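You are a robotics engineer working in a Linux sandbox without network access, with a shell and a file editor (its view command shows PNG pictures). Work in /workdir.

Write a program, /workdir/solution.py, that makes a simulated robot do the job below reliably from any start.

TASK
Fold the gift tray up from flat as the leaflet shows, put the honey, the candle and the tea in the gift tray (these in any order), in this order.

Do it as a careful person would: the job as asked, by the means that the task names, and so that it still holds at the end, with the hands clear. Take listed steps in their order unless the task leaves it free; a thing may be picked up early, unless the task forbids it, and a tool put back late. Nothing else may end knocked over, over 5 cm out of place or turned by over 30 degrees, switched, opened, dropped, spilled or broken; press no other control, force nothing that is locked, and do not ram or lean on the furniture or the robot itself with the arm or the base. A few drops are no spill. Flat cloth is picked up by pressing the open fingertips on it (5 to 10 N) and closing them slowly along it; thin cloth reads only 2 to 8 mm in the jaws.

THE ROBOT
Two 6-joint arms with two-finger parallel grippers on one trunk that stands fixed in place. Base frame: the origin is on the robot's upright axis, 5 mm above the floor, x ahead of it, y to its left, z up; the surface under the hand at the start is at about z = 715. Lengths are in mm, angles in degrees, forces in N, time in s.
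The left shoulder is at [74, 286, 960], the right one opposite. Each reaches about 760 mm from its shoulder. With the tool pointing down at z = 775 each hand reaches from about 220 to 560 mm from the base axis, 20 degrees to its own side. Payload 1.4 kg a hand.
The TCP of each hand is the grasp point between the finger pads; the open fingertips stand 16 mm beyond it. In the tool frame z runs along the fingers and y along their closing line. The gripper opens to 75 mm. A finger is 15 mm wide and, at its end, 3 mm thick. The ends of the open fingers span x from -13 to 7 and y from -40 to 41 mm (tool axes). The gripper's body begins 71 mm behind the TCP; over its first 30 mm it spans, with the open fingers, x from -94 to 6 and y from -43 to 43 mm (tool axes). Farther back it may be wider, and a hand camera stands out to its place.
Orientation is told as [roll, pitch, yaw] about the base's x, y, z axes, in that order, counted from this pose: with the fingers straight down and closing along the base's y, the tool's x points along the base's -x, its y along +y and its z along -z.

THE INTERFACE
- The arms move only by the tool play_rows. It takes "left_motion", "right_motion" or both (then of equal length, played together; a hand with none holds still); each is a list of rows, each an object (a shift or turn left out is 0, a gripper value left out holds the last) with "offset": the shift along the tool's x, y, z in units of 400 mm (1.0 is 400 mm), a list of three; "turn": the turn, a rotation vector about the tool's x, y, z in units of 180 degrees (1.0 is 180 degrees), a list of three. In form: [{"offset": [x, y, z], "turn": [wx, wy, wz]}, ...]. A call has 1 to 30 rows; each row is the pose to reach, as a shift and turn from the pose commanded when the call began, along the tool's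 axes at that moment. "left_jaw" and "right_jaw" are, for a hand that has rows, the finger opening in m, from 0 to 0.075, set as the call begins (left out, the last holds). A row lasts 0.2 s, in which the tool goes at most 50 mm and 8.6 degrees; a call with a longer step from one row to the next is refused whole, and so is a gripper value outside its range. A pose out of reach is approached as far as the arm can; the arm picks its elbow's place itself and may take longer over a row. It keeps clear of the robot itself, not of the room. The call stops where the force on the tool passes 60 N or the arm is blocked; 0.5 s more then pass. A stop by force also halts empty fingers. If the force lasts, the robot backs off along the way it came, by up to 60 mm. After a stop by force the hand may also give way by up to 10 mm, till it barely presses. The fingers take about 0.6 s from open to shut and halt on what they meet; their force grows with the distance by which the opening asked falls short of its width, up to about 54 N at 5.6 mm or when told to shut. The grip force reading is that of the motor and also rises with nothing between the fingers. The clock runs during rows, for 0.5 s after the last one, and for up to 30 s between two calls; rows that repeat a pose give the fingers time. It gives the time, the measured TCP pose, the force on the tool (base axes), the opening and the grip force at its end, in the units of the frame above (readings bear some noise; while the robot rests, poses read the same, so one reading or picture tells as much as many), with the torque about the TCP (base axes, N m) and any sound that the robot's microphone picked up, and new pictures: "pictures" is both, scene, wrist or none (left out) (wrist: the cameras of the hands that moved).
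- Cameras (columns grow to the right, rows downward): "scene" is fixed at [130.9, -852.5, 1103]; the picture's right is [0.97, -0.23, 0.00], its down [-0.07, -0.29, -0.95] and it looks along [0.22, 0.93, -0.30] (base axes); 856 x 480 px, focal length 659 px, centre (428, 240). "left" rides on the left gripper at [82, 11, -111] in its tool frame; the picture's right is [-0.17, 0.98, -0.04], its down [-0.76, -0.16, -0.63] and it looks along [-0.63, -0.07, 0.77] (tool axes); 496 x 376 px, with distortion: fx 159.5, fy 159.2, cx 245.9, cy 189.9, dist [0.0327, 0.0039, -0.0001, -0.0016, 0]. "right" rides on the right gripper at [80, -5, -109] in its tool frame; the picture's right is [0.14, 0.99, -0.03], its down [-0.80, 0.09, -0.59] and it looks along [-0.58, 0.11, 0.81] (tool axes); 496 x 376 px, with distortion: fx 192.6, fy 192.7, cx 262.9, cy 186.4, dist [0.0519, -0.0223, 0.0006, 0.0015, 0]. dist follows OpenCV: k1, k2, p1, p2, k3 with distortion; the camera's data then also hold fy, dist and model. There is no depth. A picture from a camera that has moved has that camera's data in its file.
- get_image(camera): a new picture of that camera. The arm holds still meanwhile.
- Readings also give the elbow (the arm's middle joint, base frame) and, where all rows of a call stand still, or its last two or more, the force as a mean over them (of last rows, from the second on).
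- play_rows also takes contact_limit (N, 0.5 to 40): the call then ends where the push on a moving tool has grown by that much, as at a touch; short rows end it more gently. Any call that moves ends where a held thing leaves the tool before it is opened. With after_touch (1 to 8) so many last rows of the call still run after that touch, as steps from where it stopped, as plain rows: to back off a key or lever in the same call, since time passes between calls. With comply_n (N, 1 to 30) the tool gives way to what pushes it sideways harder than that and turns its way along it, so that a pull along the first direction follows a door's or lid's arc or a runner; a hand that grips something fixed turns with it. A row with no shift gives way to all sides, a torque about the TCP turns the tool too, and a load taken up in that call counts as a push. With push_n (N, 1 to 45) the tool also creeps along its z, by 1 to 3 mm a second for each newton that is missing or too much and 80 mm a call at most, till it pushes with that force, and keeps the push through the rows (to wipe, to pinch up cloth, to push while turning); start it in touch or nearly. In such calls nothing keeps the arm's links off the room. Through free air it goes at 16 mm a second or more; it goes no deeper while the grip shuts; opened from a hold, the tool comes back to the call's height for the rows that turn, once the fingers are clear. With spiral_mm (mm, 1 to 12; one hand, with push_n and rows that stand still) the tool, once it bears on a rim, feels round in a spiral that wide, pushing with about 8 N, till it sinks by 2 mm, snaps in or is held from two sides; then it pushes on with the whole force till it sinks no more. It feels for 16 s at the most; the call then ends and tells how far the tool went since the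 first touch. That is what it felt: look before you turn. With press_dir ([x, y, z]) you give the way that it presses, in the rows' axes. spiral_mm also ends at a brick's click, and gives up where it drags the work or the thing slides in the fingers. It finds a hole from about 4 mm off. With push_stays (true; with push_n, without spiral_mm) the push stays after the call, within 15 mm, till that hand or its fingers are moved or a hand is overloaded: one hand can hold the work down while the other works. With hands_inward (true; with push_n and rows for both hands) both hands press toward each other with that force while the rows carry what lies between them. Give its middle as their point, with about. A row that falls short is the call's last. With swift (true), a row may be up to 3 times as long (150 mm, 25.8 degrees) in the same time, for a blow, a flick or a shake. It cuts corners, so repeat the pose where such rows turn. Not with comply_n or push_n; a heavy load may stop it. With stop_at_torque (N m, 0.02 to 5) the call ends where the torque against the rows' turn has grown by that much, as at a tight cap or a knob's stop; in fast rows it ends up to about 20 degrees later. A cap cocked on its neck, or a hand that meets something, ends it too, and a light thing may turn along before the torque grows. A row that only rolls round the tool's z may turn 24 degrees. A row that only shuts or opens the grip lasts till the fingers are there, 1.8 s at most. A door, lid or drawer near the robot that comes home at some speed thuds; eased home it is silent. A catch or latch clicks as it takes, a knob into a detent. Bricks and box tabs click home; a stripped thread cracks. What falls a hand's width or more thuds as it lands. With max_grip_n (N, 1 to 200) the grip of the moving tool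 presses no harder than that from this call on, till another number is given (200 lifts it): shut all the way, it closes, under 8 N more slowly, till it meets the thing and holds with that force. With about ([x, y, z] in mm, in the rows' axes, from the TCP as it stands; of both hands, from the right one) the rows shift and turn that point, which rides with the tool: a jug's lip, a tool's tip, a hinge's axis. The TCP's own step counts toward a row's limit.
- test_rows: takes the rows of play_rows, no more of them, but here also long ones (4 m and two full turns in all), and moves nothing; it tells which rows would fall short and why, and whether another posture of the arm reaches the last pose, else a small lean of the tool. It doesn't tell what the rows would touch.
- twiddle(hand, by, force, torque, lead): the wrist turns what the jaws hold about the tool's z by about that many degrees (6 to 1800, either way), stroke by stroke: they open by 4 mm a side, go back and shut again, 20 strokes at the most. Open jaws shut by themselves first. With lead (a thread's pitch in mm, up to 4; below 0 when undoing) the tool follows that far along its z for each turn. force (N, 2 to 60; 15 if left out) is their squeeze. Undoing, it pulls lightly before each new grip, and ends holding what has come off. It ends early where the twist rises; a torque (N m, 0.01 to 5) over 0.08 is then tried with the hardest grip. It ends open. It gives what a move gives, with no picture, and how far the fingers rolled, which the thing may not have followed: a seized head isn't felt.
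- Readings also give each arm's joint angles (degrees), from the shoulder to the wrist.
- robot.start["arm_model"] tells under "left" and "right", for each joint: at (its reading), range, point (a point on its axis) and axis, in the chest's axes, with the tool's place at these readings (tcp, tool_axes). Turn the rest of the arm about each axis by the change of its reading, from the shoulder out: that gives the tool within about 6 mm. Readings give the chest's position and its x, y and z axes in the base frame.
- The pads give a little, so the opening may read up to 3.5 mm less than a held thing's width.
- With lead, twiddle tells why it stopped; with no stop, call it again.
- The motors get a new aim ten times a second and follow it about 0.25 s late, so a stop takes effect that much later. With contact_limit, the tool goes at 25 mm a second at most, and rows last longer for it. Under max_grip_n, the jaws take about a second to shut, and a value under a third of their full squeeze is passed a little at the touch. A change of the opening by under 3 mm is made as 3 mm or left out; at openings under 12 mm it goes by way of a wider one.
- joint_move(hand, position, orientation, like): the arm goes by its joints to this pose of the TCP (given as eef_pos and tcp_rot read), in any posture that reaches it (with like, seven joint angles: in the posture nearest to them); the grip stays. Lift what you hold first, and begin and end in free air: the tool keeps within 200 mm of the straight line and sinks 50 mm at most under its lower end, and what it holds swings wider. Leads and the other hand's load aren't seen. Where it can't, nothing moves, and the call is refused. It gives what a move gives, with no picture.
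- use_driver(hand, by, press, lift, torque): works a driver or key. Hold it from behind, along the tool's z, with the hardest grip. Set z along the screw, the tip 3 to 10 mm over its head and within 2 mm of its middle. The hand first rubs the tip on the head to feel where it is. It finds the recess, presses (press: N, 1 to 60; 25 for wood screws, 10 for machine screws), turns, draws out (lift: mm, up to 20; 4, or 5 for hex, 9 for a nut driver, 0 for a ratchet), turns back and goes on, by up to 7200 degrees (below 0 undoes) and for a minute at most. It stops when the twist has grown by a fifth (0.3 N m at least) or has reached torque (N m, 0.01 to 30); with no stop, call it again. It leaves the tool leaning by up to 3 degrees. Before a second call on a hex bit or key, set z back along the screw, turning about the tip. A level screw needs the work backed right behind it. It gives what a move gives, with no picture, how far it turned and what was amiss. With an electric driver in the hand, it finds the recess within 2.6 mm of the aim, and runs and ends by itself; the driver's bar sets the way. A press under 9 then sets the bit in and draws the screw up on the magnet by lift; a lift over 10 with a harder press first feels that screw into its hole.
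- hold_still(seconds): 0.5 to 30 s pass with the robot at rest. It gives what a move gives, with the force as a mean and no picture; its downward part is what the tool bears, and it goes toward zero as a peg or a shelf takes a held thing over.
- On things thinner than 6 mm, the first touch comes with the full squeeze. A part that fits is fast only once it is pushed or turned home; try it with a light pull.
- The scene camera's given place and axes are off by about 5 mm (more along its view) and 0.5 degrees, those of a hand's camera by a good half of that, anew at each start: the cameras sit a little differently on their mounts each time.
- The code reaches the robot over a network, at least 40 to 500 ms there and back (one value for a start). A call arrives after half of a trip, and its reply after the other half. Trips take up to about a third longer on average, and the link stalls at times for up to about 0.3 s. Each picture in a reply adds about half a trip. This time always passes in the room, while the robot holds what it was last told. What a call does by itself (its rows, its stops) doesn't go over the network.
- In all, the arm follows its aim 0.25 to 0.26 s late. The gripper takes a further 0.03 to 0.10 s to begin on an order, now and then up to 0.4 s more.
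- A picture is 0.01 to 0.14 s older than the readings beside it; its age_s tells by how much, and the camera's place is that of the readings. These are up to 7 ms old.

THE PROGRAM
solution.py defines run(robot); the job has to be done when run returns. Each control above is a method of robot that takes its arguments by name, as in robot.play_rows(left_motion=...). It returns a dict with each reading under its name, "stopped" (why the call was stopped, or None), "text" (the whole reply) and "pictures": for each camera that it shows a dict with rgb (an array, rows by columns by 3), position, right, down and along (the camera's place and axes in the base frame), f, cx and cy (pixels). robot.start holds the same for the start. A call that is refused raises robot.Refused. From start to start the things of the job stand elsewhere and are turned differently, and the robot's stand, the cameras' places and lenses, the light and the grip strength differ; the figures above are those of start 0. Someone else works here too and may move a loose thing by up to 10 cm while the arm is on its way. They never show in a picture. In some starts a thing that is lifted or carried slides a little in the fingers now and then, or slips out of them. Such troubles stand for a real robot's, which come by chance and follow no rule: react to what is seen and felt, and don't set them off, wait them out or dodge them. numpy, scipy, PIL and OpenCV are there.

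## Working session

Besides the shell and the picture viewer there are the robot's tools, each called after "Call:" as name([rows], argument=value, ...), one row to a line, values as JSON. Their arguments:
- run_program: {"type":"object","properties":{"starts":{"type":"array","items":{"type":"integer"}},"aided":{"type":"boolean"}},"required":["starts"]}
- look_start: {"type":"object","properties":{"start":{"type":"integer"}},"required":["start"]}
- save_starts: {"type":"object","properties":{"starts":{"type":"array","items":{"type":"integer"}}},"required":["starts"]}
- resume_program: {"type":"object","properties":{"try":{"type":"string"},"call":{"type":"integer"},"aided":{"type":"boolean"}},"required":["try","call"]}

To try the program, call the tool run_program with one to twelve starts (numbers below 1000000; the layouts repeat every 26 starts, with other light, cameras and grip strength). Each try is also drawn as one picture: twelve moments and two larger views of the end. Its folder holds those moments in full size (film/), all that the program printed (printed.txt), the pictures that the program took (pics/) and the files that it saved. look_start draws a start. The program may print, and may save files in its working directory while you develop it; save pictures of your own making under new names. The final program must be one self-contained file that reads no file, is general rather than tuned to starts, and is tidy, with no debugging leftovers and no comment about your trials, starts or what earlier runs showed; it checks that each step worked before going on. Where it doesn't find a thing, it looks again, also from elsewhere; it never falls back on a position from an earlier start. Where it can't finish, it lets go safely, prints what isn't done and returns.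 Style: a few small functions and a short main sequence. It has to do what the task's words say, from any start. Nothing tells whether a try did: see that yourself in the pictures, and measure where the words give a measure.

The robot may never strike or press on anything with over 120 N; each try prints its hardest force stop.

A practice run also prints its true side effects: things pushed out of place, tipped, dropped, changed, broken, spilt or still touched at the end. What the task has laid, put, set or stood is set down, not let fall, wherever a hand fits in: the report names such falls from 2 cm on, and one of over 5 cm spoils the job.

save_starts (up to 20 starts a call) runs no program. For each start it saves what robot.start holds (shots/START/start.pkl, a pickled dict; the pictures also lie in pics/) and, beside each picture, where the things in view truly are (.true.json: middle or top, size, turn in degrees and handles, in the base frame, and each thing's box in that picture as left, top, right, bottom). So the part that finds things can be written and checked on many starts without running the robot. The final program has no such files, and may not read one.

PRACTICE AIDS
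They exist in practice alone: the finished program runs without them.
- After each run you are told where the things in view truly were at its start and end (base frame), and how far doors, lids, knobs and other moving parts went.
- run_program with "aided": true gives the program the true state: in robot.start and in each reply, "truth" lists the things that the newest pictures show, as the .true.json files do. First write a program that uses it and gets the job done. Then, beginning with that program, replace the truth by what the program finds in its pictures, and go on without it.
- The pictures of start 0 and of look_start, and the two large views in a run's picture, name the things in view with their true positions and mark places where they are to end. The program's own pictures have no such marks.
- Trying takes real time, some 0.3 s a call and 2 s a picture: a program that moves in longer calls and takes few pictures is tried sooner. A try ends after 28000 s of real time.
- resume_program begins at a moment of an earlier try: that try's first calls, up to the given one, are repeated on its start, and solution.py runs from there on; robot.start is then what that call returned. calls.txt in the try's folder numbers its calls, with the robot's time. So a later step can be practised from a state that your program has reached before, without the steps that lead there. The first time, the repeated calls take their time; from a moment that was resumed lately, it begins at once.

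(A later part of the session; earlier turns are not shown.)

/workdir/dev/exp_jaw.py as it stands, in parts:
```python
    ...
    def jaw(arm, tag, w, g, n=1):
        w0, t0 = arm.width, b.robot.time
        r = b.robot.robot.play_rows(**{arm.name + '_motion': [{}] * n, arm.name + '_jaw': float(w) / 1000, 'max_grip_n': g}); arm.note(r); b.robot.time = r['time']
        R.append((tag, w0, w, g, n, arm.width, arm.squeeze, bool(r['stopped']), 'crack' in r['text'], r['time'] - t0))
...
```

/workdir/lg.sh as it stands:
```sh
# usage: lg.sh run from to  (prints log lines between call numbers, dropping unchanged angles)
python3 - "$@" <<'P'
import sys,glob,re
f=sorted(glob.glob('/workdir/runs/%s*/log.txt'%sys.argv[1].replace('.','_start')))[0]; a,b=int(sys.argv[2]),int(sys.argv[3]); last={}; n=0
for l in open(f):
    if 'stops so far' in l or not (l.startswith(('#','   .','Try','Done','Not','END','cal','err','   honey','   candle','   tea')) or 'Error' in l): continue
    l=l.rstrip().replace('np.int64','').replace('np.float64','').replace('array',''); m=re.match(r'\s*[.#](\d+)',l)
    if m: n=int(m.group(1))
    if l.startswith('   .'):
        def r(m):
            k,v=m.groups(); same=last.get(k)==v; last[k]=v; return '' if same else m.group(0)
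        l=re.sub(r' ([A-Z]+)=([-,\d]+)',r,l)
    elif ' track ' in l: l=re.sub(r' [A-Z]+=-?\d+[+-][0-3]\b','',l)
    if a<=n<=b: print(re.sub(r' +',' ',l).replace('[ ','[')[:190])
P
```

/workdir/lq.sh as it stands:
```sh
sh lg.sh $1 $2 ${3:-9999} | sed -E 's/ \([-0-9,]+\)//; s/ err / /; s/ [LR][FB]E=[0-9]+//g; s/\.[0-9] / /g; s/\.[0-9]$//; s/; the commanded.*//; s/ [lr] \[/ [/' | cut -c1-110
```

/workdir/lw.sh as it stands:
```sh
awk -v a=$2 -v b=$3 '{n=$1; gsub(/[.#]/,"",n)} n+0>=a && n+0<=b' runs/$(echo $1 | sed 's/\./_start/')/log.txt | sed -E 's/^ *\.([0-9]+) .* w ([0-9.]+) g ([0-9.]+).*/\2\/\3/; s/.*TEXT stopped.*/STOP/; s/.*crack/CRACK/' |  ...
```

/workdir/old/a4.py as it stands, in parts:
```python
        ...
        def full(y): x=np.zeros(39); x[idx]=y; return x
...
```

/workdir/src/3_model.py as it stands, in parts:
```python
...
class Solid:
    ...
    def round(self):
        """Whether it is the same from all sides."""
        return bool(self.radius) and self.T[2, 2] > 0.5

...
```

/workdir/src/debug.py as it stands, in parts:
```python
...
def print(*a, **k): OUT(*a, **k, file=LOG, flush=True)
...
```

Call:
run_program(starts=[76,79], aided=true)

```text
start 76: the program ran to its end; ended at 1695 s after 893 calls; force stops 0; side effects: none; picture: runs/132_start76/film.png
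truly, at the start (base frame, mm): gift tray middle [474.0, -68.0, 731.0], turned -85.0 degrees; honey middle [364.0, 234.0, 761.0], turned -4.0 degrees; gift tray inside top [478.0, -67.0, 732.0], turned -85.0 degrees; candle middle [730.0, -282.0, 764.0], turned 67.0 degrees; tea middle [376.0, -318.0, 769.0], turned -57.0 degrees; gift tray left front ear middle [371.0, 53.0, 731.0], turned to 0.0 degrees (shut 90.0, open 0.0); gift tray front wall middle [381.0, -76.0, 731.0], turned to 0.0 degrees (shut 90.0, open 0.0); gift tray right front ear middle [394.0, -205.0, 731.0], turned to 0.0 degrees (shut 90.0, open 0.0); gift tray left outer wall middle [463.0, 62.0, 731.0], turned to 0.0 degrees (shut 90.0, open 0.0); gift tray left wall top middle [460.0, 91.0, 731.0], turned to 0.0 degrees (shut 90.0, open 0.0); gift tray left inner wall middle [457.0, 121.0, 731.0], turned to 0.0 degrees (shut 90.0, open 0.0); gift tray right wall top middle [489.0, -227.0, 731.0], turned to 0.0 degrees (shut 90.0, open 0.0); gift tray right inner wall middle [491.0, -256.0, 731.0], turned to 0.0 degrees (shut 90.0, open 0.0); gift tray right outer wall middle [486.0, -197.0, 731.0], turned to 0.0 degrees (shut 90.0, open 0.0); gift tray left back ear middle [554.0, 69.0, 731.0], turned to 0.0 degrees (shut 90.0, open 0.0); gift tray right back ear middle [577.0, -189.0, 731.0], turned to 0.0 degrees (shut 90.0, open 0.0)
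truly, at the end (base frame, mm): gift tray middle [395.0, 30.0, 731.0], turned -78.0 degrees; honey middle [357.0, 81.0, 764.0], turned 55.0 degrees; gift tray inside top [399.0, 31.0, 732.0], turned -78.0 degrees; candle middle [424.0, 25.0, 767.0], turned 17.0 degrees; tea middle [373.0, -34.0, 772.0], turned -78.0 degrees; gift tray left wall top middle [375.0, 128.0, 784.0], turned to 93.2 degrees (shut 90.0, open 0.0); gift tray left front ear middle [338.0, 121.0, 756.0], turned to 89.6 degrees (shut 90.0, open 0.0); gift tray left outer wall middle [374.0, 132.0, 758.0], turned to 89.5 degrees (shut 90.0, open 0.0); gift tray left inner wall middle [375.0, 125.0, 757.0], turned to 86.0 degrees (shut 90.0, open 0.0); gift tray right front ear middle [378.0, -75.0, 756.0], turned to 89.6 degrees (shut 90.0, open 0.0); gift tray right wall top middle [415.0, -68.0, 784.0], turned to 95.0 degrees (shut 90.0, open 0.0); gift tray right outer wall middle [415.0, -71.0, 758.0], turned to 89.5 degrees (shut 90.0, open 0.0); gift tray right inner wall middle [414.0, -65.0, 757.0], turned to 85.5 degrees (shut 90.0, open 0.0); gift tray front wall middle [329.0, 17.0, 758.0], turned to 89.5 degrees (shut 90.0, open 0.0); gift tray back wall middle [460.0, 44.0, 758.0], turned to 89.5 degrees (shut 90.0, open 0.0)
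truly, parts that move: gift tray left front ear turns from 90 (shut) to 0 (open) degrees: 0 at the start, -33.7 to 153.3 on the way, 89.6 at the end; gift tray front wall turns from 90 (shut) to 0 (open) degrees: 0 at the start, 0 to 148.1 on the way, 89.5 at the end; gift tray right front ear turns from 90 (shut) to 0 (open) degrees: 0 at the start, -27.7 to 152.3 on the way, 89.6 at the end; gift tray left outer wall turns from 90 (shut) to 0 (open) degrees: 0 at the start, 0 to 90.6 on the way, 89.5 at the end; gift tray left wall top turns from 90 (shut) to 0 (open) degrees: 0 at the start, 0 to 99.3 on the way, 93.2 at the end; gift tray left inner wall turns from 90 (shut) to 0 (open) degrees: 0 at the start, 0 to 108.3 on the way, 86 at the end; gift tray right wall top turns from 90 (shut) to 0 (open) degrees: 0 at the start, 0 to 151.3 on the way, 95 at the end; gift tray right inner wall turns from 90 (shut) to 0 (open) degrees: 0 at the start, -7 to 119.5 on the way, 85.5 at the end
Trying again to close both ends: the tray does not look as expected
Done: the tray is folded and the honey, the candle and the tea are in it.
END calls 893 time 1694.8 cpu 124

start 79: the program ran to its end; ended at 1490 s after 755 calls; force stops 0; side effects: gift tea broken; picture: runs/132_start79/film.png
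truly, at the start (base frame, mm): gift tray middle [331.0, 6.0, 728.0], turned -126.0 degrees; honey middle [536.0, 274.0, 757.0], turned 123.0 degrees; gift tray inside top [334.0, 3.0, 729.0], turned -126.0 degrees; candle middle [203.0, -351.0, 762.0], turned 82.0 degrees; tea middle [441.0, -353.0, 762.0], turned 138.0 degrees; gift tray right back ear middle [328.0, -153.0, 728.0], turned to 0.0 degrees (shut 90.0, open 0.0); gift tray front wall middle [256.0, 61.0, 728.0], turned to 0.0 degrees (shut 90.0, open 0.0); gift tray right wall top middle [236.0, -123.0, 728.0], turned to 0.0 degrees (shut 90.0, open 0.0); gift tray right outer wall middle [254.0, -99.0, 728.0], turned to 0.0 degrees (shut 90.0, open 0.0); gift tray right inner wall middle [219.0, -147.0, 728.0], turned to 0.0 degrees (shut 90.0, open 0.0); gift tray left front ear middle [333.0, 164.0, 728.0], turned to 0.0 degrees (shut 90.0, open 0.0); gift tray back wall middle [406.0, -50.0, 728.0], turned to 0.0 degrees (shut 90.0, open 0.0); gift tray right front ear middle [180.0, -44.0, 728.0], turned to 0.0 degrees (shut 90.0, open 0.0); gift tray left outer wall middle [408.0, 110.0, 728.0], turned to 0.0 degrees (shut 90.0, open 0.0); gift tray left wall top middle [425.0, 134.0, 728.0], turned to 0.0 degrees (shut 90.0, open 0.0); gift tray left inner wall middle [443.0, 158.0, 728.0], turned to 0.0 degrees (shut 90.0, open 0.0)
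truly, at the end (base frame, mm): gift tray middle [375.0, -2.0, 728.0], turned -92.0 degrees; honey middle [355.0, -49.0, 760.0], turned 82.0 degrees; gift tray inside top [379.0, -2.0, 729.0], turned -92.0 degrees; candle middle [351.0, 54.0, 765.0], turned 69.0 degrees; tea middle [396.0, 3.0, 765.0], turned -61.0 degrees; gift tray left wall top middle [378.0, 98.0, 781.0], turned to 90.0 degrees (shut 90.0, open 0.0); gift tray left outer wall middle [378.0, 102.0, 754.0], turned to 89.5 degrees (shut 90.0, open 0.0); gift tray right wall top middle [372.0, -102.0, 780.0], turned to 93.7 degrees (shut 90.0, open 0.0); gift tray left inner wall middle [378.0, 94.0, 755.0], turned to 89.2 degrees (shut 90.0, open 0.0); gift tray right front ear middle [336.0, -101.0, 753.0], turned to 89.6 degrees (shut 90.0, open 0.0); gift tray right outer wall middle [372.0, -106.0, 754.0], turned to 89.5 degrees (shut 90.0, open 0.0); gift tray right inner wall middle [373.0, -98.0, 754.0], turned to 85.6 degrees (shut 90.0, open 0.0); gift tray front wall middle [309.0, 0.0, 754.0], turned to 90.0 degrees (shut 90.0, open 0.0); gift tray back wall middle [442.0, -4.0, 754.0], turned to 89.4 degrees (shut 90.0, open 0.0)
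truly, parts that move: gift tray right back ear turns from 90 (shut) to 0 (open) degrees: 0 at the start, -55.6 to 148.2 on the way, 89.6 at the end; gift tray front wall turns from 90 (shut) to 0 (open) degrees: 0 at the start, 0 to 159.5 on the way, 90 at the end; gift tray right wall top turns from 90 (shut) to 0 (open) degrees: 0 at the start, 0 to 99.9 on the way, 93.7 at the end; gift tray right outer wall turns from 90 (shut) to 0 (open) degrees: 0 at the start, 0 to 90.5 on the way, 89.5 at the end; gift tray right inner wall turns from 90 (shut) to 0 (open) degrees: 0 at the start, -0.3 to 119.5 on the way, 85.6 at the end; gift tray left front ear turns from 90 (shut) to 0 (open) degrees: 0 at the start, -73.9 to 151.6 on the way, 89.6 at the end; gift tray back wall turns from 90 (shut) to 0 (open) degrees: 0 at the start, 0 to 153.8 on the way, 89.4 at the end; gift tray right front ear turns from 90 (shut) to 0 (open) degrees: 0 at the start, -73.9 to 154.5 on the way, 89.6 at the end
Trying again to put all three items in the tray: stopped in row 8 (left hand): the held thing left the tool; the commanded pose is now the measured on
Done: the tray is folded and the honey, the candle and the tea are in it.
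END calls 755 time 1490.0 cpu 102
```

```bash
cd /workdir; grep -n -E "crack|STEP pack|Trying" runs/132_start79/log.txt | cut -c1-120; grep -E "^#[0-9]+ track" runs/132_start76/log.txt | sed -E 's/ [A-Z]+=-?[0-9]+[+-][0-5]\b//g' | cut -c1-150; sed -n 1,175p src/4_vision.py
```

```text
614:#577 t1171 STEP pack
649:#611 t1228 STEP pack
674:Trying again to put all three items in the tray: stopped in row 8 (left hand): the held thing left the tool; the com
679:#644 t1280 STEP pack
720:#685 t1353 STEP pack
752:#717 TEXT heard: crack
#49 track (474,-68,5) d[ 0.9  1.3 -0.5] -1.5 tilt0 
#67 track (473,-68,5) d[-1.9  0.5  0.9] -1.7 tilt0
#69 track (473,-68,5) d[ 2.3 -2.4  1.1] -2.5 tilt0
#85 track (470,-69,5) d[-1.9  0.3  1.3] -1.9 tilt0
#87 track (470,-69,5) d[ 1.1 -1.6  1.2] -2.6 tilt0
#101 track (468,-69,5) d[-1.2  1.1  0.8] -2.0 tilt0
#103 track (468,-69,5) d[ 2.2 -1.4  0.6] -2.5 tilt0
#119 track (467,-68,4) d[-1.2 -0.4  0.8] -0.9 tilt0
#121 track (467,-68,4) d[ 2.1 -2.   0.2] -1.7 tilt0
#135 track (465,-68,4) d[-1.4 -0.5  0.3] -0.9 tilt0
#138 track (465,-68,4) d[ 0.7 -2.  -0. ] -1.5 tilt0
#151 track (420,-43,-1) d[ 1.9  1.8 -0.4] -0.9 tilt0
#154 track (420,-43,-1) d[0.  2.7 1.1] -1.1 tilt0
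#172 track (413,-46,-1) d[1.5 2.3 2.6] -1.1 tilt0
#174 track (413,-46,-1) d[1.9 0.2 2.3] -1.5 tilt0
#190 track (401,-44,-5) d[-0.4  1.6  2.3] -1.1 tilt0 BW=21-6
#192 track (401,-44,-5) d[-0.2  2.3  1.2] -1.4 tilt0
#206 track (393,-43,-4) d[ 2.4 -0.6  2.3] -2.3 tilt0
#208 track (393,-43,-4) d[-0.6  2.9  1. ] -2.0 tilt0
#224 track (387,-43,-4) d[ 2.6 -0.6  1.6] -1.8 tilt0
#227 track (387,-43,-4) d[ 0.4 -2.   0.7] -1.0 tilt0
#238 track (387,-43,-4) d[1.3 3.1 0.9] -1.3 tilt0
#253 track (387,-43,-4) d[ 2.2  1.5 -0. ] -1.7 tilt0
#258 track (387,-44,-4) d[4.4 1.  1.3] -1.3 tilt0
#269 track (387,-44,-4) d[0.6 4.3 0.8] -1.5 tilt0
#284 track (386,-44,-4) d[ 1.3  1.7 -0.3] -1.7 tilt0
#290 track (387,-44,-4) d[ 2.3  3.4 -0.3] -1.9 tilt0
#300 track (387,-44,-4) d[ 1.3 -3.5  0.6] -2.1 tilt0
#307 track (387,-44,-4) d[ 1.2 -0.6 -0.2] -1.9 tilt0
#309 track (386,-44,-4) d[ 2.7  3.9 -0.7] -1.9 tilt0
#316 track (386,-44,-4) d[-0.8  1.7 -1. ] -2.3 tilt0
#322 track (386,-44,-4) d[ 1.7 -1.3 -0.8] -2.0 tilt0
#331 track (386,-44,-4) d[ 5.5  3.  -1.9] -1.7 tilt0
#338 track (386,-44,-4) d[ 1.6  3.4 -0.4] -2.1 tilt0
#343 track (386,-44,-4) d[3.7 1.7 0.4] -1.5 tilt0
#354 track (386,-44,-4) d[0.1 3.9 3. ] -1.6 tilt0
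#361 track (386,-44,-4) d[0.7 2.2 0.9] -1.8 tilt0
#366 track (387,-44,-4) d[-1.4 -0.4  0.7] -2.3 tilt0
#383 track (384,-45,-4) d[0.4 0.2 1.7] -2.3 tilt0
#386 track (384,-45,-4) d[0.9 3.  0.9] -1.9 tilt0
#403 track (382,-44,-4) d[1.7 1.1 0.1] -2.4 tilt0
#405 track (382,-44,-4) d[3.  1.1 2.3] -2.2 tilt0
#416 track (382,-44,-4) d[-0.2  0.5  0.2] -2.0 tilt0
#426 track (382,-44,-4) d[0.6 3.7 1.1] -1.6 tilt0 LT=37-24 LI=0+29
#431 track (382,-44,-4) d[2.6 0.1 2.1] -2.4 tilt0 LT=37-24 LI=0+29
#442 track (382,-44,-4) d[-0.7  1.8  2. ] -2.3 tilt0 LT=37-24 LI=0+29
#473 track (382,-44,-4) d[-0.8  0.7  2. ] -2.6 tilt0 LBE=89-9 LT=82+8 LI=96-7
#479 track (382,-44,-4) d[0.6 1.9 1.9] -2.5 tilt0 LT=82+8 LI=96-7
#490 track (382,-44,-4) d[ 2.8  3.6 -0.6] -2.6 tilt0 LT=82+8 LI=96-7
#501 track (382,-44,-4) d[ 5.   1.7 -1. ] -2.8 tilt0 LT=82+8 LI=96-7 RT=5-6
#503 track (382,-44,-4) d[ 3.5  3.9 -1.6] -2.5 tilt0 LT=82+8 LI=96-7 RT=5-6
#512 track (382,-44,-5) d[ 5.   1.8 -0.6] -2.0 tilt0 LT=82+8 LI=96-7
#517 track (382,-44,-5) d[ 1.6 -0.   1.2] -1.6 tilt0 LT=82+8 LI=96-7
#530 track (416,-47,13) d[2.1 2.1 2.4] -1.7 tilt0 LT=82+8 LI=96-7
#532 track (416,-47,13) d[3.5 0.5 2. ] -1.5 tilt0 LT=82+8 LI=96-7
#541 track (416,-47,13) d[2.2 1.2 0.9] -2.0 tilt0 LT=82+8 LI=96-7
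#579 track (416,-48,13) d[2.2 2.2 1.3] -1.9 tilt0 LT=82+8 LI=96-7 RO=1+8 RT=123-94 RI=1+59
#584 track (416,-48,13) d[ 2.  -1.3  2. ] -1.5 tilt0 LT=82+8 LI=96-7 RO=1+8 RT=123-94 RI=1+59
#595 track (416,-48,13) d[ 2.6  3.1 -0.9] -2.0 tilt0 LT=82+8 LI=96-7 RO=1+8 RT=90-60 RI=1+57
#606 track (416,-48,13) d[ 3.7 -0.1 -0.8] -1.9 tilt0 LT=82+8 LI=96-7 RO=46+9 RT=61+29 RI=-1+110
#608 track (416,-48,13) d[ 3.9 -4.3  2. ] -2.3 tilt0 LT=82+8 LI=96-7 RO=46+9 RT=61+29 RI=-1+111
#653 track (395,30,11) d[  4.8 -46.2   1.1] -3.1 tilt0 LT=82+8 LI=96-7 RO=20+92 RT=78-13 RI=12-13
#656 track (395,30,11) d[  4.8 -46.2   1.1] -3.1 tilt0 LT=82+8 LI=96-7 RO=20+92 RT=78-13 RI=12-13
#669 track (395,30,11) d[ 2.4 -2.4  5.4] -1.5 tilt0 BW=90+6 LT=82+8 LI=96-7 RO=20+18 RT=78-35 RI=12+44
#672 track (395,30,11) d[ 2.7 -0.2  2. ] -1.2 tilt0 LT=82+8 LI=96-7 RO=20+17 RT=78-37 RI=12+42
#683 track (395,30,11) d[ 5.1 -1.7  2.9] -2.0 tilt0 LT=82+8 LI=96-7 RT=78-36 RI=12+43
#727 track (395,30,12) d[ 3.5 -1.6  3.7] -2.3 tilt0 LT=82+8 LI=96-7 RO=89+10 RT=81+9 RI=97-98
#732 track (395,30,12) d[ 1.7 -0.3  2.6] -2.7 tilt0 LT=82+8 LI=96-7 RT=81+9 RI=97-8
#745 track (395,30,12) d[3.8 1.9 1.6] -1.9 tilt0 RT=81+9 RI=97-8
#748 track (395,30,12) d[2.2 2.  1.4] -1.7 tilt0 RT=81+9 RI=97-8
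#760 track (395,30,12) d[ 3.6 -1.   1.8] -2.4 tilt0
#786 track (395,30,12) d[2.2 2.  0.1] -2.7 tilt0
#796 track (395,30,12) d[ 3.4 -0.7  1.4] -2.3 tilt0
#821 track (395,30,12) d[ 1.9 -0.9  0.7] -2.5 tilt0
#831 track (395,30,12) d[3.9 2.  1.1] -2.0 tilt0
#881 track (395,30,12) d[2.8 2.  0.3] -2.4 tilt0
#891 track (395,30,12) d[3.8 2.1 1.3] -1.2 tilt0
# ---------------------------------------------------------------- seeing

CELL = 5
GRID = np.dstack(np.mgrid[50:900:CELL, -700:700:CELL])
JAR, CARTON = Solid(np.eye(4), (0, 0, 33), 23), Solid(np.eye(4), (27.5, 20, 37.5))


def camera_pose(picture):
    T = pose(picture["position"])
    T[:3, :3] = Rotation.from_matrix(np.transpose([picture[k] for k in ("right", "down", "along")])).as_matrix()
    return T


def blur(image, sigma):
    return cv2.GaussianBlur(np.float32(image), (0, 0), sigma)


def ramp(value, low, high):
    return np.clip((value - low) / (high - low), 0, 1)


def redness(rgb):
    r, g, b = cv2.split(rgb)
    return (r - g - 0.7 * np.maximum(g - b, 0)) / (r + 80)


def greenness(rgb):
    r, g, b = cv2.split(rgb)
    return (g - np.maximum(r, b)) / (g + 80)


class View:
    """An undistorted picture from the pose T. covers hide parts of it; the patches tops are mostly table and card."""

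    def __init__(self, picture, T, covers, tops):
        self.T = T
        self.K = np.array([[picture["f"], 0, picture["cx"] - 0.5],
                           [0, picture.get("fy", picture["f"]), picture["cy"] - 0.5], [0, 0, 1]])
        rgb, distortion = np.float32(picture["rgb"]), np.float64(picture.get("dist", [0] * 5))
        rgb = cv2.undistort(np.dstack([rgb, np.ones_like(rgb[..., 0])]), self.K, distortion)
        self.rgb, self.size = rgb[..., :3], np.array(rgb.shape[1::-1])
        self.hidden = np.maximum(rgb[..., 3] < 0.99, self.draw([(P, 1) for P in covers]))
        self.sort_colours(tops)

    def sort_colours(self, tops):
        """Balance the colours so that the table is grey, then rate each pixel from 0 to 1 for each colour."""
        top = self.draw([(P, 1) for P in tops]) > self.hidden
        top |= top.sum() < 2000
        red = redness(self.rgb)
        table = top & (red < max(0.6 * np.percentile(red[top], 90), np.percentile(red[top], 10), 0.17))
        self.balanced = self.rgb * np.float32(65 / (1 + np.median(self.rgb[table], axis=0)))
        r, g, b = cv2.split(self.balanced)
        red = redness(self.balanced)
        self.red = ramp(red / np.median(np.r_[red[top & (red > 0.1)], [0.25] * 200]), 0.2, 0.8)
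        self.green = ramp(greenness(self.rgb), 0.04, 0.1)
        self.yellow = ramp(((r + g) / 2 - b) / (g + 80), 0.12, 0.26) * (1 - self.red) * (1 - self.green)
        self.bright = ramp(g, 90, 125) * (1 - self.red)

    def colour_of(self, item):
        """The round items are yellow and the box is green."""
        return self.yellow if item.radius else self.green

    def pixels(self, P):
        return (P / np.maximum(P[..., 2:], 1)) @ self.K[:2].T

    def draw(self, shapes, scale=1):
        """Paint (convex body, value) pairs as the camera would see them, at 1 / scale of its size."""
        size, M = self.size // scale, inv(self.T)
        canvas = np.zeros(3 * size[::-1], np.uint8)
        for points, value in shapes:
            P = apply(M, points)
            if P[:, 2].min() < 5:
                a, b = P[P[:, 2] >= 5][:, None], P[P[:, 2] < 5]
                P = np.vstack([a[:, 0], *(a + (b - a) * (a[..., 2:] - 5) / (a[..., 2:] - b[:, 2:]))])
            if len(P):
                corners = np.int32((self.pixels(P) + 0.5) * 24 / scale - 3.5)
                cv2.fillConvexPoly(canvas, cv2.convexHull(corners), int(255 * value), shift=3)
        return cv2.resize(canvas, size.tolist(), interpolation=cv2.INTER_AREA) / np.float32(255)

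    def shows(self, points):
        """How far each point is in sight, from 0 to 1."""
        uv = np.float32(np.clip(self.pixels(apply(inv(self.T), points)), -9, 9999))
        return cv2.remap(np.float32(1 - self.hidden), uv[None], None, cv2.INTER_LINEAR)[0]

    def overhead(self, image, z):
        """The image laid out on the level z of the grid, and where that is in sight."""
        P = apply(inv(self.T), np.dstack([GRID, np.full(GRID.shape[:2], z)]))
        seen = np.float32(np.dstack([image * (1 - self.hidden), 1 - self.hidden]))
        return cv2.remap(seen, np.float32(np.clip(self.pixels(P), -9, 9999)), None, cv2.INTER_LINEAR)


class Evidence:
    """What a view says about where a thing shows: not where it is hidden, nor where look-alikes are."""

    def __init__(self, view, seen, hidden, alike, maybe=0):
        self.view = view
        low = seen * (1 - view.hidden) * (1 - view.draw([(P, 1) for P in alike]))
        high = np.minimum(1, seen + maybe + view.hidden + view.draw([(P, 1) for P in hidden]))
        self.bounds = {s: [blur(cv2.resize(np.float32(b), (view.size // s).tolist(), interpolation=cv2.INTER_AREA), 1)
                           for b in (low, high)] for s in (1, 2, 4, 8)}

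    def miss(self, shapes, scale):
        drawn = blur(self.view.draw(shapes, scale), 1)
        return (drawn - np.clip(drawn, *self.bounds[scale])).ravel()


def refine(miss, spread, scales):
    """The changes (mm or degrees, expected within spread) that make miss(changes, scale) least, coarse to fine."""
    x, prior = np.zeros(len(spread)), 6 / np.square(spread)
    for scale in scales:
        for _ in range(6):
            J = np.array([miss(x + d, scale) - miss(x - d, scale) for d in np.eye(len(x)) * scale / 2]) / scale
            step = np.linalg.solve(J @ J.T + np.diag(prior), J @ miss(x, scale) + prior * x)
            x -= step
            if np.abs(step).max() < 0.25 * scale:
                break
    return x


def tray_miss(evidence, tray, scale):
    return evidence.miss(tray.shapes(evidence.view.T[:3, 3]), scale)


def best_tray(evidence, trays, scale):
    return min(trays, key=lambda tray: norm(tray_miss(evidence, tray, scale)))


def fit_tray(evidence, tray, spread, creases, scales):
    """Fit the tray's pose and the creases, each given with its spread."""
    def changed(x):
        return tray.moved(tray.T @ twist(x)).bent({n: tray.angles[n] + d for n, d in zip(creases, x[6:])})

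    return changed(refine(lambda x, s: tray_miss(evidence, changed(x), s), [*spread, *creases.values()], scales))


def seek_creases(evidence, tray, name):
    """The likeliest angles of a panel that has been worked on and of those that hang on it."""
    if "outer" in name:
        grid = product(range(0, 101, 10), range(0, 91, 15), (0, 30, 60, 90, 110))
    elif "ear" in name:
        grid = product(range(-50, 125, 4))
    else:  # a hard crease bends a wall's ears back
        grid = [(a, b, b) for a in range(0, 105, 4) for b in range(0, -49 if a > 75 else -1, -8)]
    return best_tray(evidence, (tray.bent(dict(zip(family(name), angles))) for angles in grid), 2)


def seek_tray(evidence, tray, reach, swivel):
    """The tray's likeliest place within this shift and turn."""
    shifts, turns = np.arange(-reach, reach + 1, 30), np.arange(-swivel, swivel + 1, 15)
    return best_tray(evidence, (tray.moved(tray.T @ pose((x, y, 0), (0, 0, a)))
                                for x, y, a in product(shifts, shifts, turns)), 8)


def misfit(view, shapes, miss):
    """The share of a thing's image and its near surround that disagrees with the picture."""
    drawn = view.draw(shapes, 2)
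    in_sight = 1 - cv2.resize(np.float32(view.hidden), drawn.shape[::-1])
    return np.square(miss)[blur(drawn, 3).ravel() > 0.02].sum() / (1 + (drawn * in_sight).sum())


def tray_misfit(evidence, tray):
    return misfit(evidence.view, tray.shapes(evidence.view.T[:3, 3]), tray_miss(evidence, tray, 2))


def level(T):
    return pose(T[:3, 3], (0, 0, bearing(T[:3, 0])))


def mean_map(views, colour, heights):
    """How much of the colour the views show, on average, over each cell of the grid."""
    total = sum(view.overhead(colour(view), z) for view in views for z in heights) / len(heights)
    return total[..., 0] / (total[..., 1] + 0.5)


def find_leaflet(views, tray):
```

```bash
cd /workdir && sh lw.sh 132.79 690 735; grep -E "^ *[.#](69[0-9]|71[4-9]|72[0-3]) " runs/132_start79/log.txt | sed -E 's/ [LRFB][A-Z]+=-?[0-9]+//g; s/ [HC]=[-0-9,]+//g; s/ \([-0-9,]+\)//; s/ +/ /g' | cut -c1-130; sh lg.sh 132.76 541 578 | sed -E 's/ \([-0-9,]+\)//; s/ [LR][FB]E=[0-9]+//g' | cut -c1-110 | head -22; grep -E "^#5[0-9]+ .*PLAN" runs/132_start76/log.txt
```

```text
74.5/0.0 #691 refit True tea (441,-353, 74.5/0.0 74.5/0.0 74.5/0.0 74.5/0.0 74.5/0.0 71.6/0.1 68.6/0.1 65.6/0.0 62.4/0.0 59.4/0.2 56.4/0.1 53.5/0.1 50.5/0.1 47.5/0.4 50.5/0.1 46.4/0.1 49.4/0.1 45.6/0.0 48.6/0.0 44.6/0.1 47.5/0.0 43.5/0.1 46.4/0.0 42.7/0.7 45.6/0.0 CRACK STOP 41.6/0.0 41.6/0.0 44.8/0.1 40.8/0.0 43.7/0.0 39.7/0.1 42.7/0.1 38.6/0.0 41.6/0.1 37.8/0.0 40.8/0.0 36.7/0.6 39.7/0.0 STOP 35.1/10.3 35.1/10.3 35.1/10.0 35.1/10.3 #733 track (375,-2,-2) d[0.3 1 35.1/10.0 35.1/10.3 
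 .690 r [ 66 -347 77] err [-1 2 -2] F [0 0 1] w 74.5 g 0.0 T=58,-357,-4,0
#691 refit True tea d[10.1 6.2 1.3] size[-4.3 -2.9 1.5] r0.0 yaw2 tilt0
 .692 r [ 65 -347 77] err [-1 2 -3] F [ 5 -1 0] w 74.5 g 0.0 T=58,-357,-4,0
 .693 r [ 66 -347 32] err [ 0 2 -2] F [ 0 -1 1] w 74.5 g 0.0 T=58,-357,-4,0
 .694 r [ 65 -349 32] err [-1 0 -3] F [ 4 0 -2] w 74.5 g 0.0 T=58,-357,-4,0
 .695 r [ 63 -348 32] err [-3 0 -2] F [ 0 1 -2] w 74.5 g 0.0 T=58,-357,-4,0
 .696 r [ 65 -349 33] err [-1 0 -1] F [ 0 0 -1] w 74.5 g 0.0 T=58,-357,-4,0
 .697 r [ 67 -349 34] err [ 1 -1 0] F [ 2 0 -2] w 71.6 g 0.1 T=58,-357,-4,0
 .698 r [ 68 -350 34] err [ 2 -1 0] F [ 1 0 -1] w 68.6 g 0.1 T=58,-357,-4,0
 .699 r [ 70 -350 35] err [ 4 -1 1] F [ 0 0 -1] w 65.6 g 0.0 T=58,-357,-4,0
 .714 r [ 70 -350 35] err [ 4 -2 1] F [ 1 -1 -2] w 46.4 g 0.0 T=59,-356,-4,0
 .715 r [ 70 -350 35] err [ 4 -2 1] F [2 1 0] w 42.7 g 0.7 T=59,-355,-4,0
 .716 r [ 70 -350 35] err [ 4 -2 1] F [ 1 0 -1] w 45.6 g 0.0 T=59,-355,-4,0
#717 TEXT heard: crack
#717 TEXT stopped in row 1 (right hand): the held thing left the tool; the commanded pose is now the measured one
 .717 r [ 69 -349 36] err [0 0 0] F [0 0 0] w 41.6 g 0.0 T=59,-355,-4,0
 .717 r [ 69 -349 36] err [0 0 0] F [0 0 0] w 41.6 g 0.0 T=59,-355,-4,0
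 .718 r [ 69 -349 36] err [0 0 0] F [0 0 0] w 44.8 g 0.1 T=59,-355,-4,0
 .719 r [ 69 -350 36] err [0 0 0] F [-1 0 0] w 40.8 g 0.0 T=59,-355,-4,0
 .720 r [ 69 -350 36] err [0 0 0] F [-2 0 0] w 43.7 g 0.0 T=59,-355,-4,0
 .721 r [ 69 -350 36] err [0 0 0] F [-1 1 0] w 39.7 g 0.1 T=59,-355,-4,0
 .722 r [ 69 -350 36] err [0 0 0] F [-1 0 0] w 42.7 g 0.1 T=59,-355,-4,0
 .723 r [ 69 -350 36] err [0 0 0] F [-1 1 0] w 38.6 g 0.0 T=59,-355,-4,0
#541 track d[2.2 1.2 0.9] -2.0 tilt0 LT=82+8 LI=96-7
 .542 r [-2 -224 83] err [-2 1 -3] F [5 -1 -1] w 0.0 g 41.8
 .543 r [-1 -225 45] err [-1 0 -2] F [0 0 1] w 0.0 g 41.7
 .544 r [-2 -225 4] err [-2 0 -1] F [1 0 1] w 0.0 g 41.5
 .545 r [-3 -225 3] err [-3 0 -2] F [-5 1 2] w 0.0 g 41.5
 .546 r [-1 -225 4] err [-1 0 -1] F [0 0 -1] w 0.0 g 41.7
 .547 r [1 -226 5] err [1 -1 0] F [0 0 -1] w 0.0 g 41.5
 .548 r [-1 -207 6] err [-1 -2 0] F [-4 0 1] w 0.0 g 41.6
 .549 r [0 -193 24] err [0 -7 -3] F [0 0 -2] w 0.0 g 41.1 RO=3 RT=41 RI=2
 .550 r [0 -184 19] err [1 -21 5] F [0 -13 10] w 0.0 g 40.8 RT=48 RI=5
 .551 r [-1 -157 28] err [-1 -1 -2] F [5 -4 0] w 0.0 g 41.5 RO=2 RT=82 RI=10
 .552 r [-2 -151 38] err [-2 -5 -6] F [3 -3 -2] w 14.7 g 0.0 RO=17 RT=91 RI=7
 .553 r [-1 -137 50] err [-1 0 -2] F [4 -3 -1] w 29.7 g 0.1 RO=30 RT=95
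 .554 r [-1 -118 54] err [-1 5 0] F [4 -3 0] w 44.7 g 1.2 RO=22 RT=96 RI=6
 .555 r [-2 -118 61] err [-2 -2 -2] F [1 0 -2] w 54.0 g 0.7 RT=83 RI=5
 .556 r [-1 -110 57] err [-1 -7 -3] F [4 -2 0] w 54.0 g 0.5 RT=96
 .557 r [-1 -101 47] err [-1 -10 -3] F [2 -3 1] w 45.0 g 0.6 RO=27 RT=114 RI=7
 .558 r [-1 -102 40] err [-1 -13 3] F [-5 -5 3] w 45.0 g 1.2 RO=23 RT=117
 .559 r [-1 -106 30] err [-1 -18 8] F [-5 -4 4] w 42.3 g 1.3 RO=15 RT=121
 .560 r [-1 -113 19] err [-1 -21 6] F [-1 -2 4] w 28.8 g 2.2 RO=7 RT=136 RI=6
 .561 r [-2 -102 20] err [-2 -7 3] F [-4 -4 1] w 38.7 g 0.9 RO=11 RT=137
 .562 r [-1 -111 20] err [-1 -15 3] F [4 -1 0] w 18.6 g 4.5 RT=140
#501 t1013 PLAN 1.0 l hold_stroke [] + 0.3 r nudge_stroke ['right outer', 10, -90, 10, 8]
#512 t1035 PLAN 1.0 l grip_stroke ['front wall', 0, -90, 0]
#530 t1077 PLAN 0.8 l hold_stroke [] + 1.0 r end_stroke ['right outer', -90, 0, 28]
#579 t1152 PLAN 1.0 l hold_stroke [] + 1.0 r hoist_stroke ['right outer', -90, 0, 20]
```

```bash
cd /workdir && python3 - <<'E'
import cv2, numpy as np
n=['222_right','240_right','243_left','255_right','271_right','278_right','288_left','304_left','309_right','320_left','327_left','330_right']
I=[cv2.imread('runs/131_start76/pics/%s.png'%k) for k in n]
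for i,k in zip(I,n): cv2.putText(i,k,(5,25),0,0.8,(0,255,255),2)
cv2.imwrite('/tmp/m.png',cv2.resize(np.vstack([np.hstack(I[i:i+4]) for i in (0,4,8)]),None,fx=0.8,fy=0.8,interpolation=cv2.INTER_AREA))
E
ls runs/131_start76/pics | tail -22 | grep png | tr '\n' ' '
```

```text
330_right.png 341_left.png 348_left.png 351_right.png 361_left.png 367_left.png 370_right.png 380_left.png 386_left.png 389_right.png 399_left.png 
```

View /tmp/m.png

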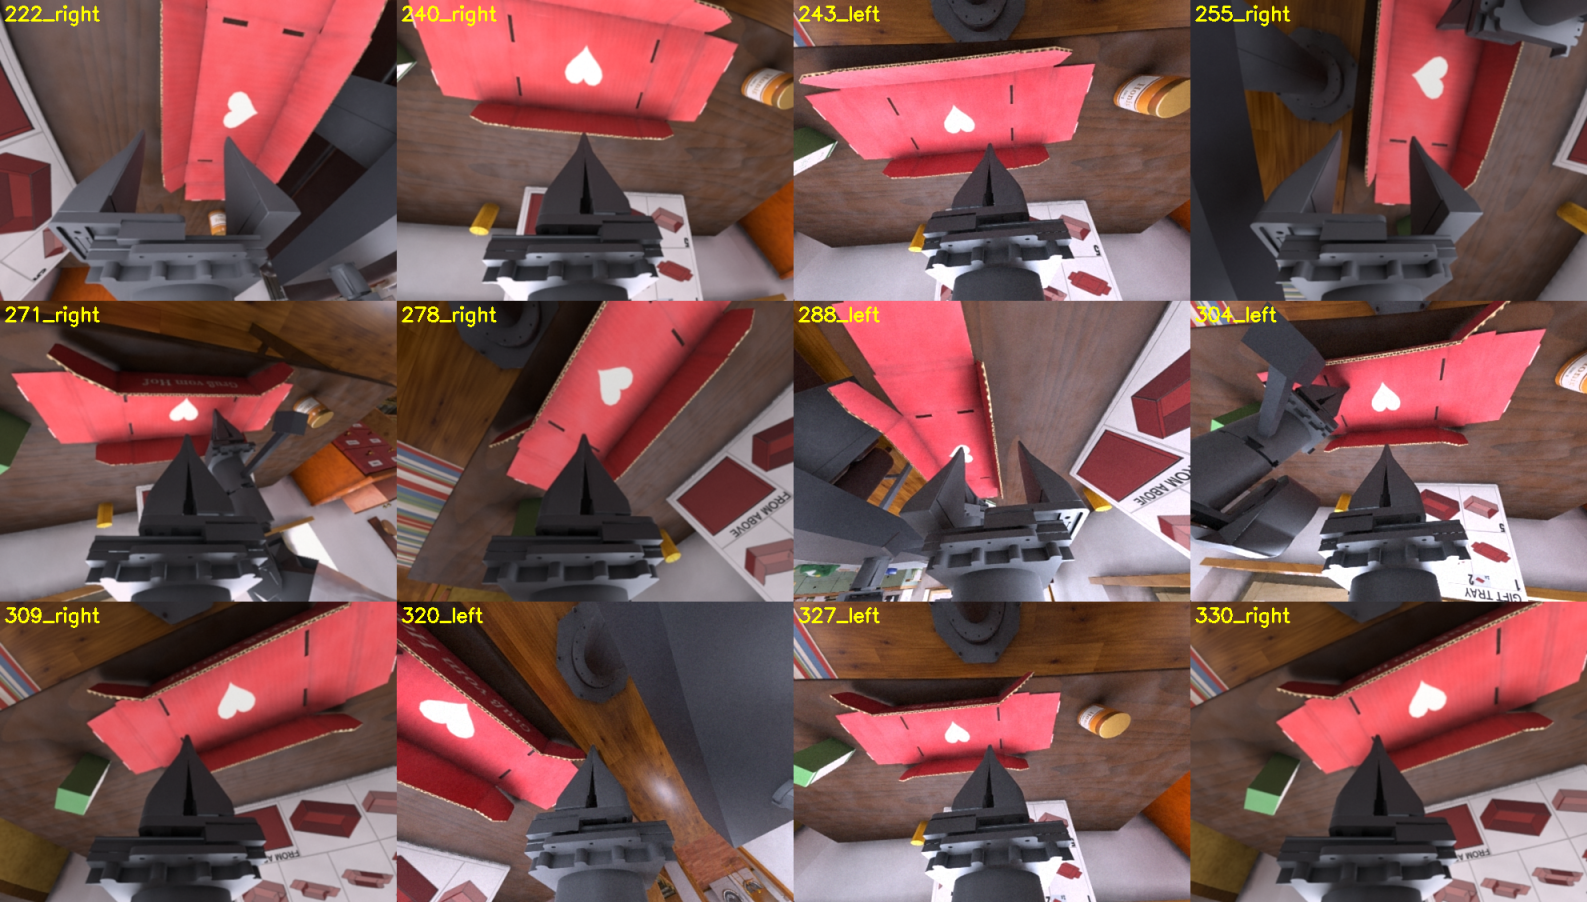

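```bash
cd /workdir && cat dev/exp_jaw.py dev/exp_tea.py; grep -n -A14 "^def take" src_bak_0330/8_pack.py | tail -4; grep -n -B1 -A12 "^def pick_stroke" src_bak_0330/8_pack.py; grep -n GRIPS src_bak_0330/8_pack.py | head -1; python3 - <<'E'
import pickle
d=pickle.load(open('/workdir/runs/126_start54/jaw.pkl','rb')); print(type(d),len(d)); print(d[:3])
E
cat runs/131_start76/pics/320_left.json | tr -d ' \n' | cut -c1-600
```

```text
def experiment(b):
    b.recover(); survey(b); rng = np.random.default_rng(1); R = []
    def jaw(arm, tag, w, g, n=1):
        w0, t0 = arm.width, b.robot.time
        r = b.robot.robot.play_rows(**{arm.name + '_motion': [{}] * n, arm.name + '_jaw': float(w) / 1000, 'max_grip_n': g}); arm.note(r); b.robot.time = r['time']
        R.append((tag, w0, w, g, n, arm.width, arm.squeeze, bool(r['stopped']), 'crack' in r['text'], r['time'] - t0))
    a = b.arms[1]; b.park(a)
    for i in range(160):
        jaw(a, 'open', rng.uniform(55, 65), 200); jaw(a, 'free', a.width - rng.uniform(0.5, 10), (3, 200)[i % 2])
    def close_on(s, width, force):
        for i in range(400):
            jaw(s, 'open', rng.uniform(45, 49), 200); jaw(s, 'hit', 43 - rng.uniform(0, 6), (3, 200, 1.5, 3)[i % 4], (1, 1, 1, 3)[i % 4])
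        pickle.dump(R, open('jaw.pkl', 'wb')); jaw(s, 'open', 70, 200)
        raise Setback('over')
    Arm.close_on = close_on
    with suppress(Setback): take(b, 'tea')
def experiment(b):
    b.recover(); survey(b)
    for name in ['tea'] * 4 + ['honey', 'candle']:
        try:
            round_up(b); arm, pick = take(b, name); held = pick[-1]; w, g = arm.width, arm.squeeze
            arm.follow([Key(pose((20, 20, 20), (0, 0, 0)) @ held.T, held.width, load=held.load, speed=150), held])
            out = ['GRIP %s est %.1f w %.1f g %.1f then %.1f %.1f z %.1f' % (name, held.width, w, g, arm.width, arm.squeeze, b.robot.truth[name]['centre'][2] - arm.here()[2, 3])]
            arm.follow([Key(pick[-2].T, held.width, load=held.load)])
            for k in range(7 if name == 'tea' else 2):
                arm.play([(arm.goal, arm.push)], Key(arm.target(), arm.width + 3 + k % 3)); arm.close_on(held.width, GRIPS[name]); out.append('%.1f/%.1f' % (arm.width, arm.squeeze))
            print(*out); arm.follow(pick[-2::-1]); b.things[name] = b.astray.pop(name)
        except Setback as e:
            print('Trying', e); b.recover()
92-            raise Setback("the %s has moved" % name)
93-        keys = stroke(bench.tray)[:4]
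94-        if bench.choose([(0, arm, stroke)], bench.tray, [name])[0] < min(0, clearance - 0.1):
95-            raise Setback("the %s needs another hold" % name)
7-
8:def pick_stroke(bench, name, heading, tilt, slack):
9-    """Take an item by its sides, a little below its top, and lift it."""
10-    item = bench.things[name]
11-    footing, height = item.footing(), np.ptp(item.corners()[:, 2])
12-    T = footing @ pose((0, 0, max(22, height - 22)), (0, 0, heading)) @ hand((0, 0, 0), 0, (tilt, 0)) @ pose((3, 0, 14))
13-    width = np.ptp(item.corners() @ T[:3, 1])
14-    wide, before = min(75, width + slack), T @ pose((0, 0, -45))
15-    return [Key(raised(before, 40), wide), Key(before, wide), Key(T, wide, exact=True),
16-            Key(raised(before, 40), width, grip=GRIPS[name], load=item.moved(inv(T) @ item.T))]
17-
18-
19-def put_stroke(held, spot, heading, tray):
20-    """Set the item of the key held down in the tray, press it lightly on the base and let go."""
3:GRIPS = {"honey": 20, "candle": 20, "tea": 3}
<class 'list'> 1120
[('open', 0.0, 60.118216247002565, 200, 1, 60.2, 0.0, False, False, 1.4000000000000057), ('free', 60.2, 50.67059488490362, 3, 1, 50.2, 0.0, False, False, 1.3999999999999915), ('open', 50.2, 56.441596127196334, 200, 1, 56.2, 0.1, False, False, 0.9000000000000057)]
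{"position":[226.2,23.5,940.3],"right":[-0.8076,0.54,0.2372],"down":[0.586,0.6889,0.4267],"along":[0.0671,0.4835,-0.8728],"f":149.3,"cx":252.9,"cy":189.4,"fy":149.2,"dist":[0.0476,-0.0079,-0.0005,0.0008,0],"model":"radial","age_s":0.048}
```

```bash
cd /workdir && python3 - <<'E'
import pickle, numpy as np, cv2
d=pickle.load(open('/workdir/runs/126_start54/jaw.pkl','rb'))
def plot(P,xr,yr,title):
    I=np.full((400,400,3),255,np.uint8)
    f=lambda x,y:(int((x-xr[0])/(xr[1]-xr[0])*360+30),int(380-(y-yr[0])/(yr[1]-yr[0])*350))
    for x in range(int(xr[0]),int(xr[1])+1): cv2.line(I,f(x,yr[0]),f(x,yr[1]),(225,225,225)); cv2.putText(I,str(x),(f(x,0)[0]-8,395),0,0.35,0)
    st=1 if yr[1]-yr[0]<16 else 5
    for y in range(int(yr[0]),int(yr[1])+1,st): cv2.line(I,f(xr[0],y),f(xr[1],y),(225,225,225)); cv2.putText(I,str(y),(2,f(0,y)[1]+4),0,0.35,0)
    for x,y,c in P: cv2.circle(I,f(x,y),2,c,-1)
    cv2.putText(I,title,(30,18),0,0.45,0); return I
col=lambda r:{3:(255,0,0),200:(0,0,255),1.5:(0,160,0)}[r[3]]
fr=[r for r in d if r[0]=='free']; h=[r for r in d if r[0]=='hit']
A=[plot([(r[1]-r[2],r[1]-r[5],col(r)) for r in fr],(0,11),(0,13),'free: asked vs made (blue 3N, red 200)'),
plot([(r[2],r[6],col(r)) for r in h],(36,44),(0,45),'hit: order vs force (green 1.5N)'),
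plot([(r[5],r[6],(0,0,0) if r[7] else col(r)) for r in h],(36,45),(0,45),'hit: width vs force (black stop)'),
plot([(r[2],r[5],(0,0,0) if r[7] else col(r)) for r in h],(36,44),(36,46),'hit: order vs width')]
cv2.imwrite('/tmp/m.png',np.hstack(A))
for g in (3,1.5,200): print(g,[ (round(r[1],1),round(r[2],1),r[5],r[6],round(r[9],1)) for r in h if r[3]==g and r[7]][:12])
for g in (3,200): print(g,sorted((round(r[1]-r[2]),round(r[9],1)) for r in fr if r[3]==g)[::4])
E
```

```text
3 [(47.7, 40.4, 38.4, 43.2, 1.5), (46.7, 39.2, 39.5, 4.0, 1.8), (49.0, 38.6, 39.1, 5.6, 2.0), (46.0, 38.7, 37.4, 46.1, 1.4), (46.4, 38.9, 37.2, 45.4, 1.4), (48.5, 38.5, 37.2, 46.1, 1.8), (45.8, 38.7, 37.2, 45.9, 1.4), (45.8, 38.7, 37.2, 45.8, 1.5), (48.6, 38.1, 38.8, 6.3, 2.1), (48.5, 38.3, 37.0, 47.6, 1.9), (48.3, 38.6, 37.0, 45.9, 1.7)]
1.5 [(45.8, 38.3, 42.8, 0.1, 1.9), (45.6, 39.1, 38.8, 11.4, 1.4)]
200 [(45.4, 38.0, 39.1, 7.3, 1.7), (48.5, 38.0, 39.1, 7.1, 1.6), (46.7, 38.2, 37.0, 47.5, 1.4)]
3 [(1, 0.9), (1, 1.0), (2, 1.0), (3, 1.1), (3, 1.4), (3, 1.5), (4, 1.0), (4, 1.4), (5, 1.0), (5, 1.1), (6, 1.0), (6, 1.2), (7, 1.1), (8, 1.1), (8, 1.1), (8, 1.2), (9, 1.1), (9, 1.4), (10, 1.1), (10, 1.3)]
200 [(1, 0.9), (1, 0.9), (1, 1.0), (2, 0.9), (2, 1.0), (2, 1.5), (3, 1.4), (3, 1.5), (4, 1.1), (5, 0.9), (5, 1.1), (5, 1.2), (6, 1.0), (6, 1.1), (6, 1.2), (7, 0.9), (8, 1.1), (8, 1.2), (9, 1.1), (10, 1.0)]
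```

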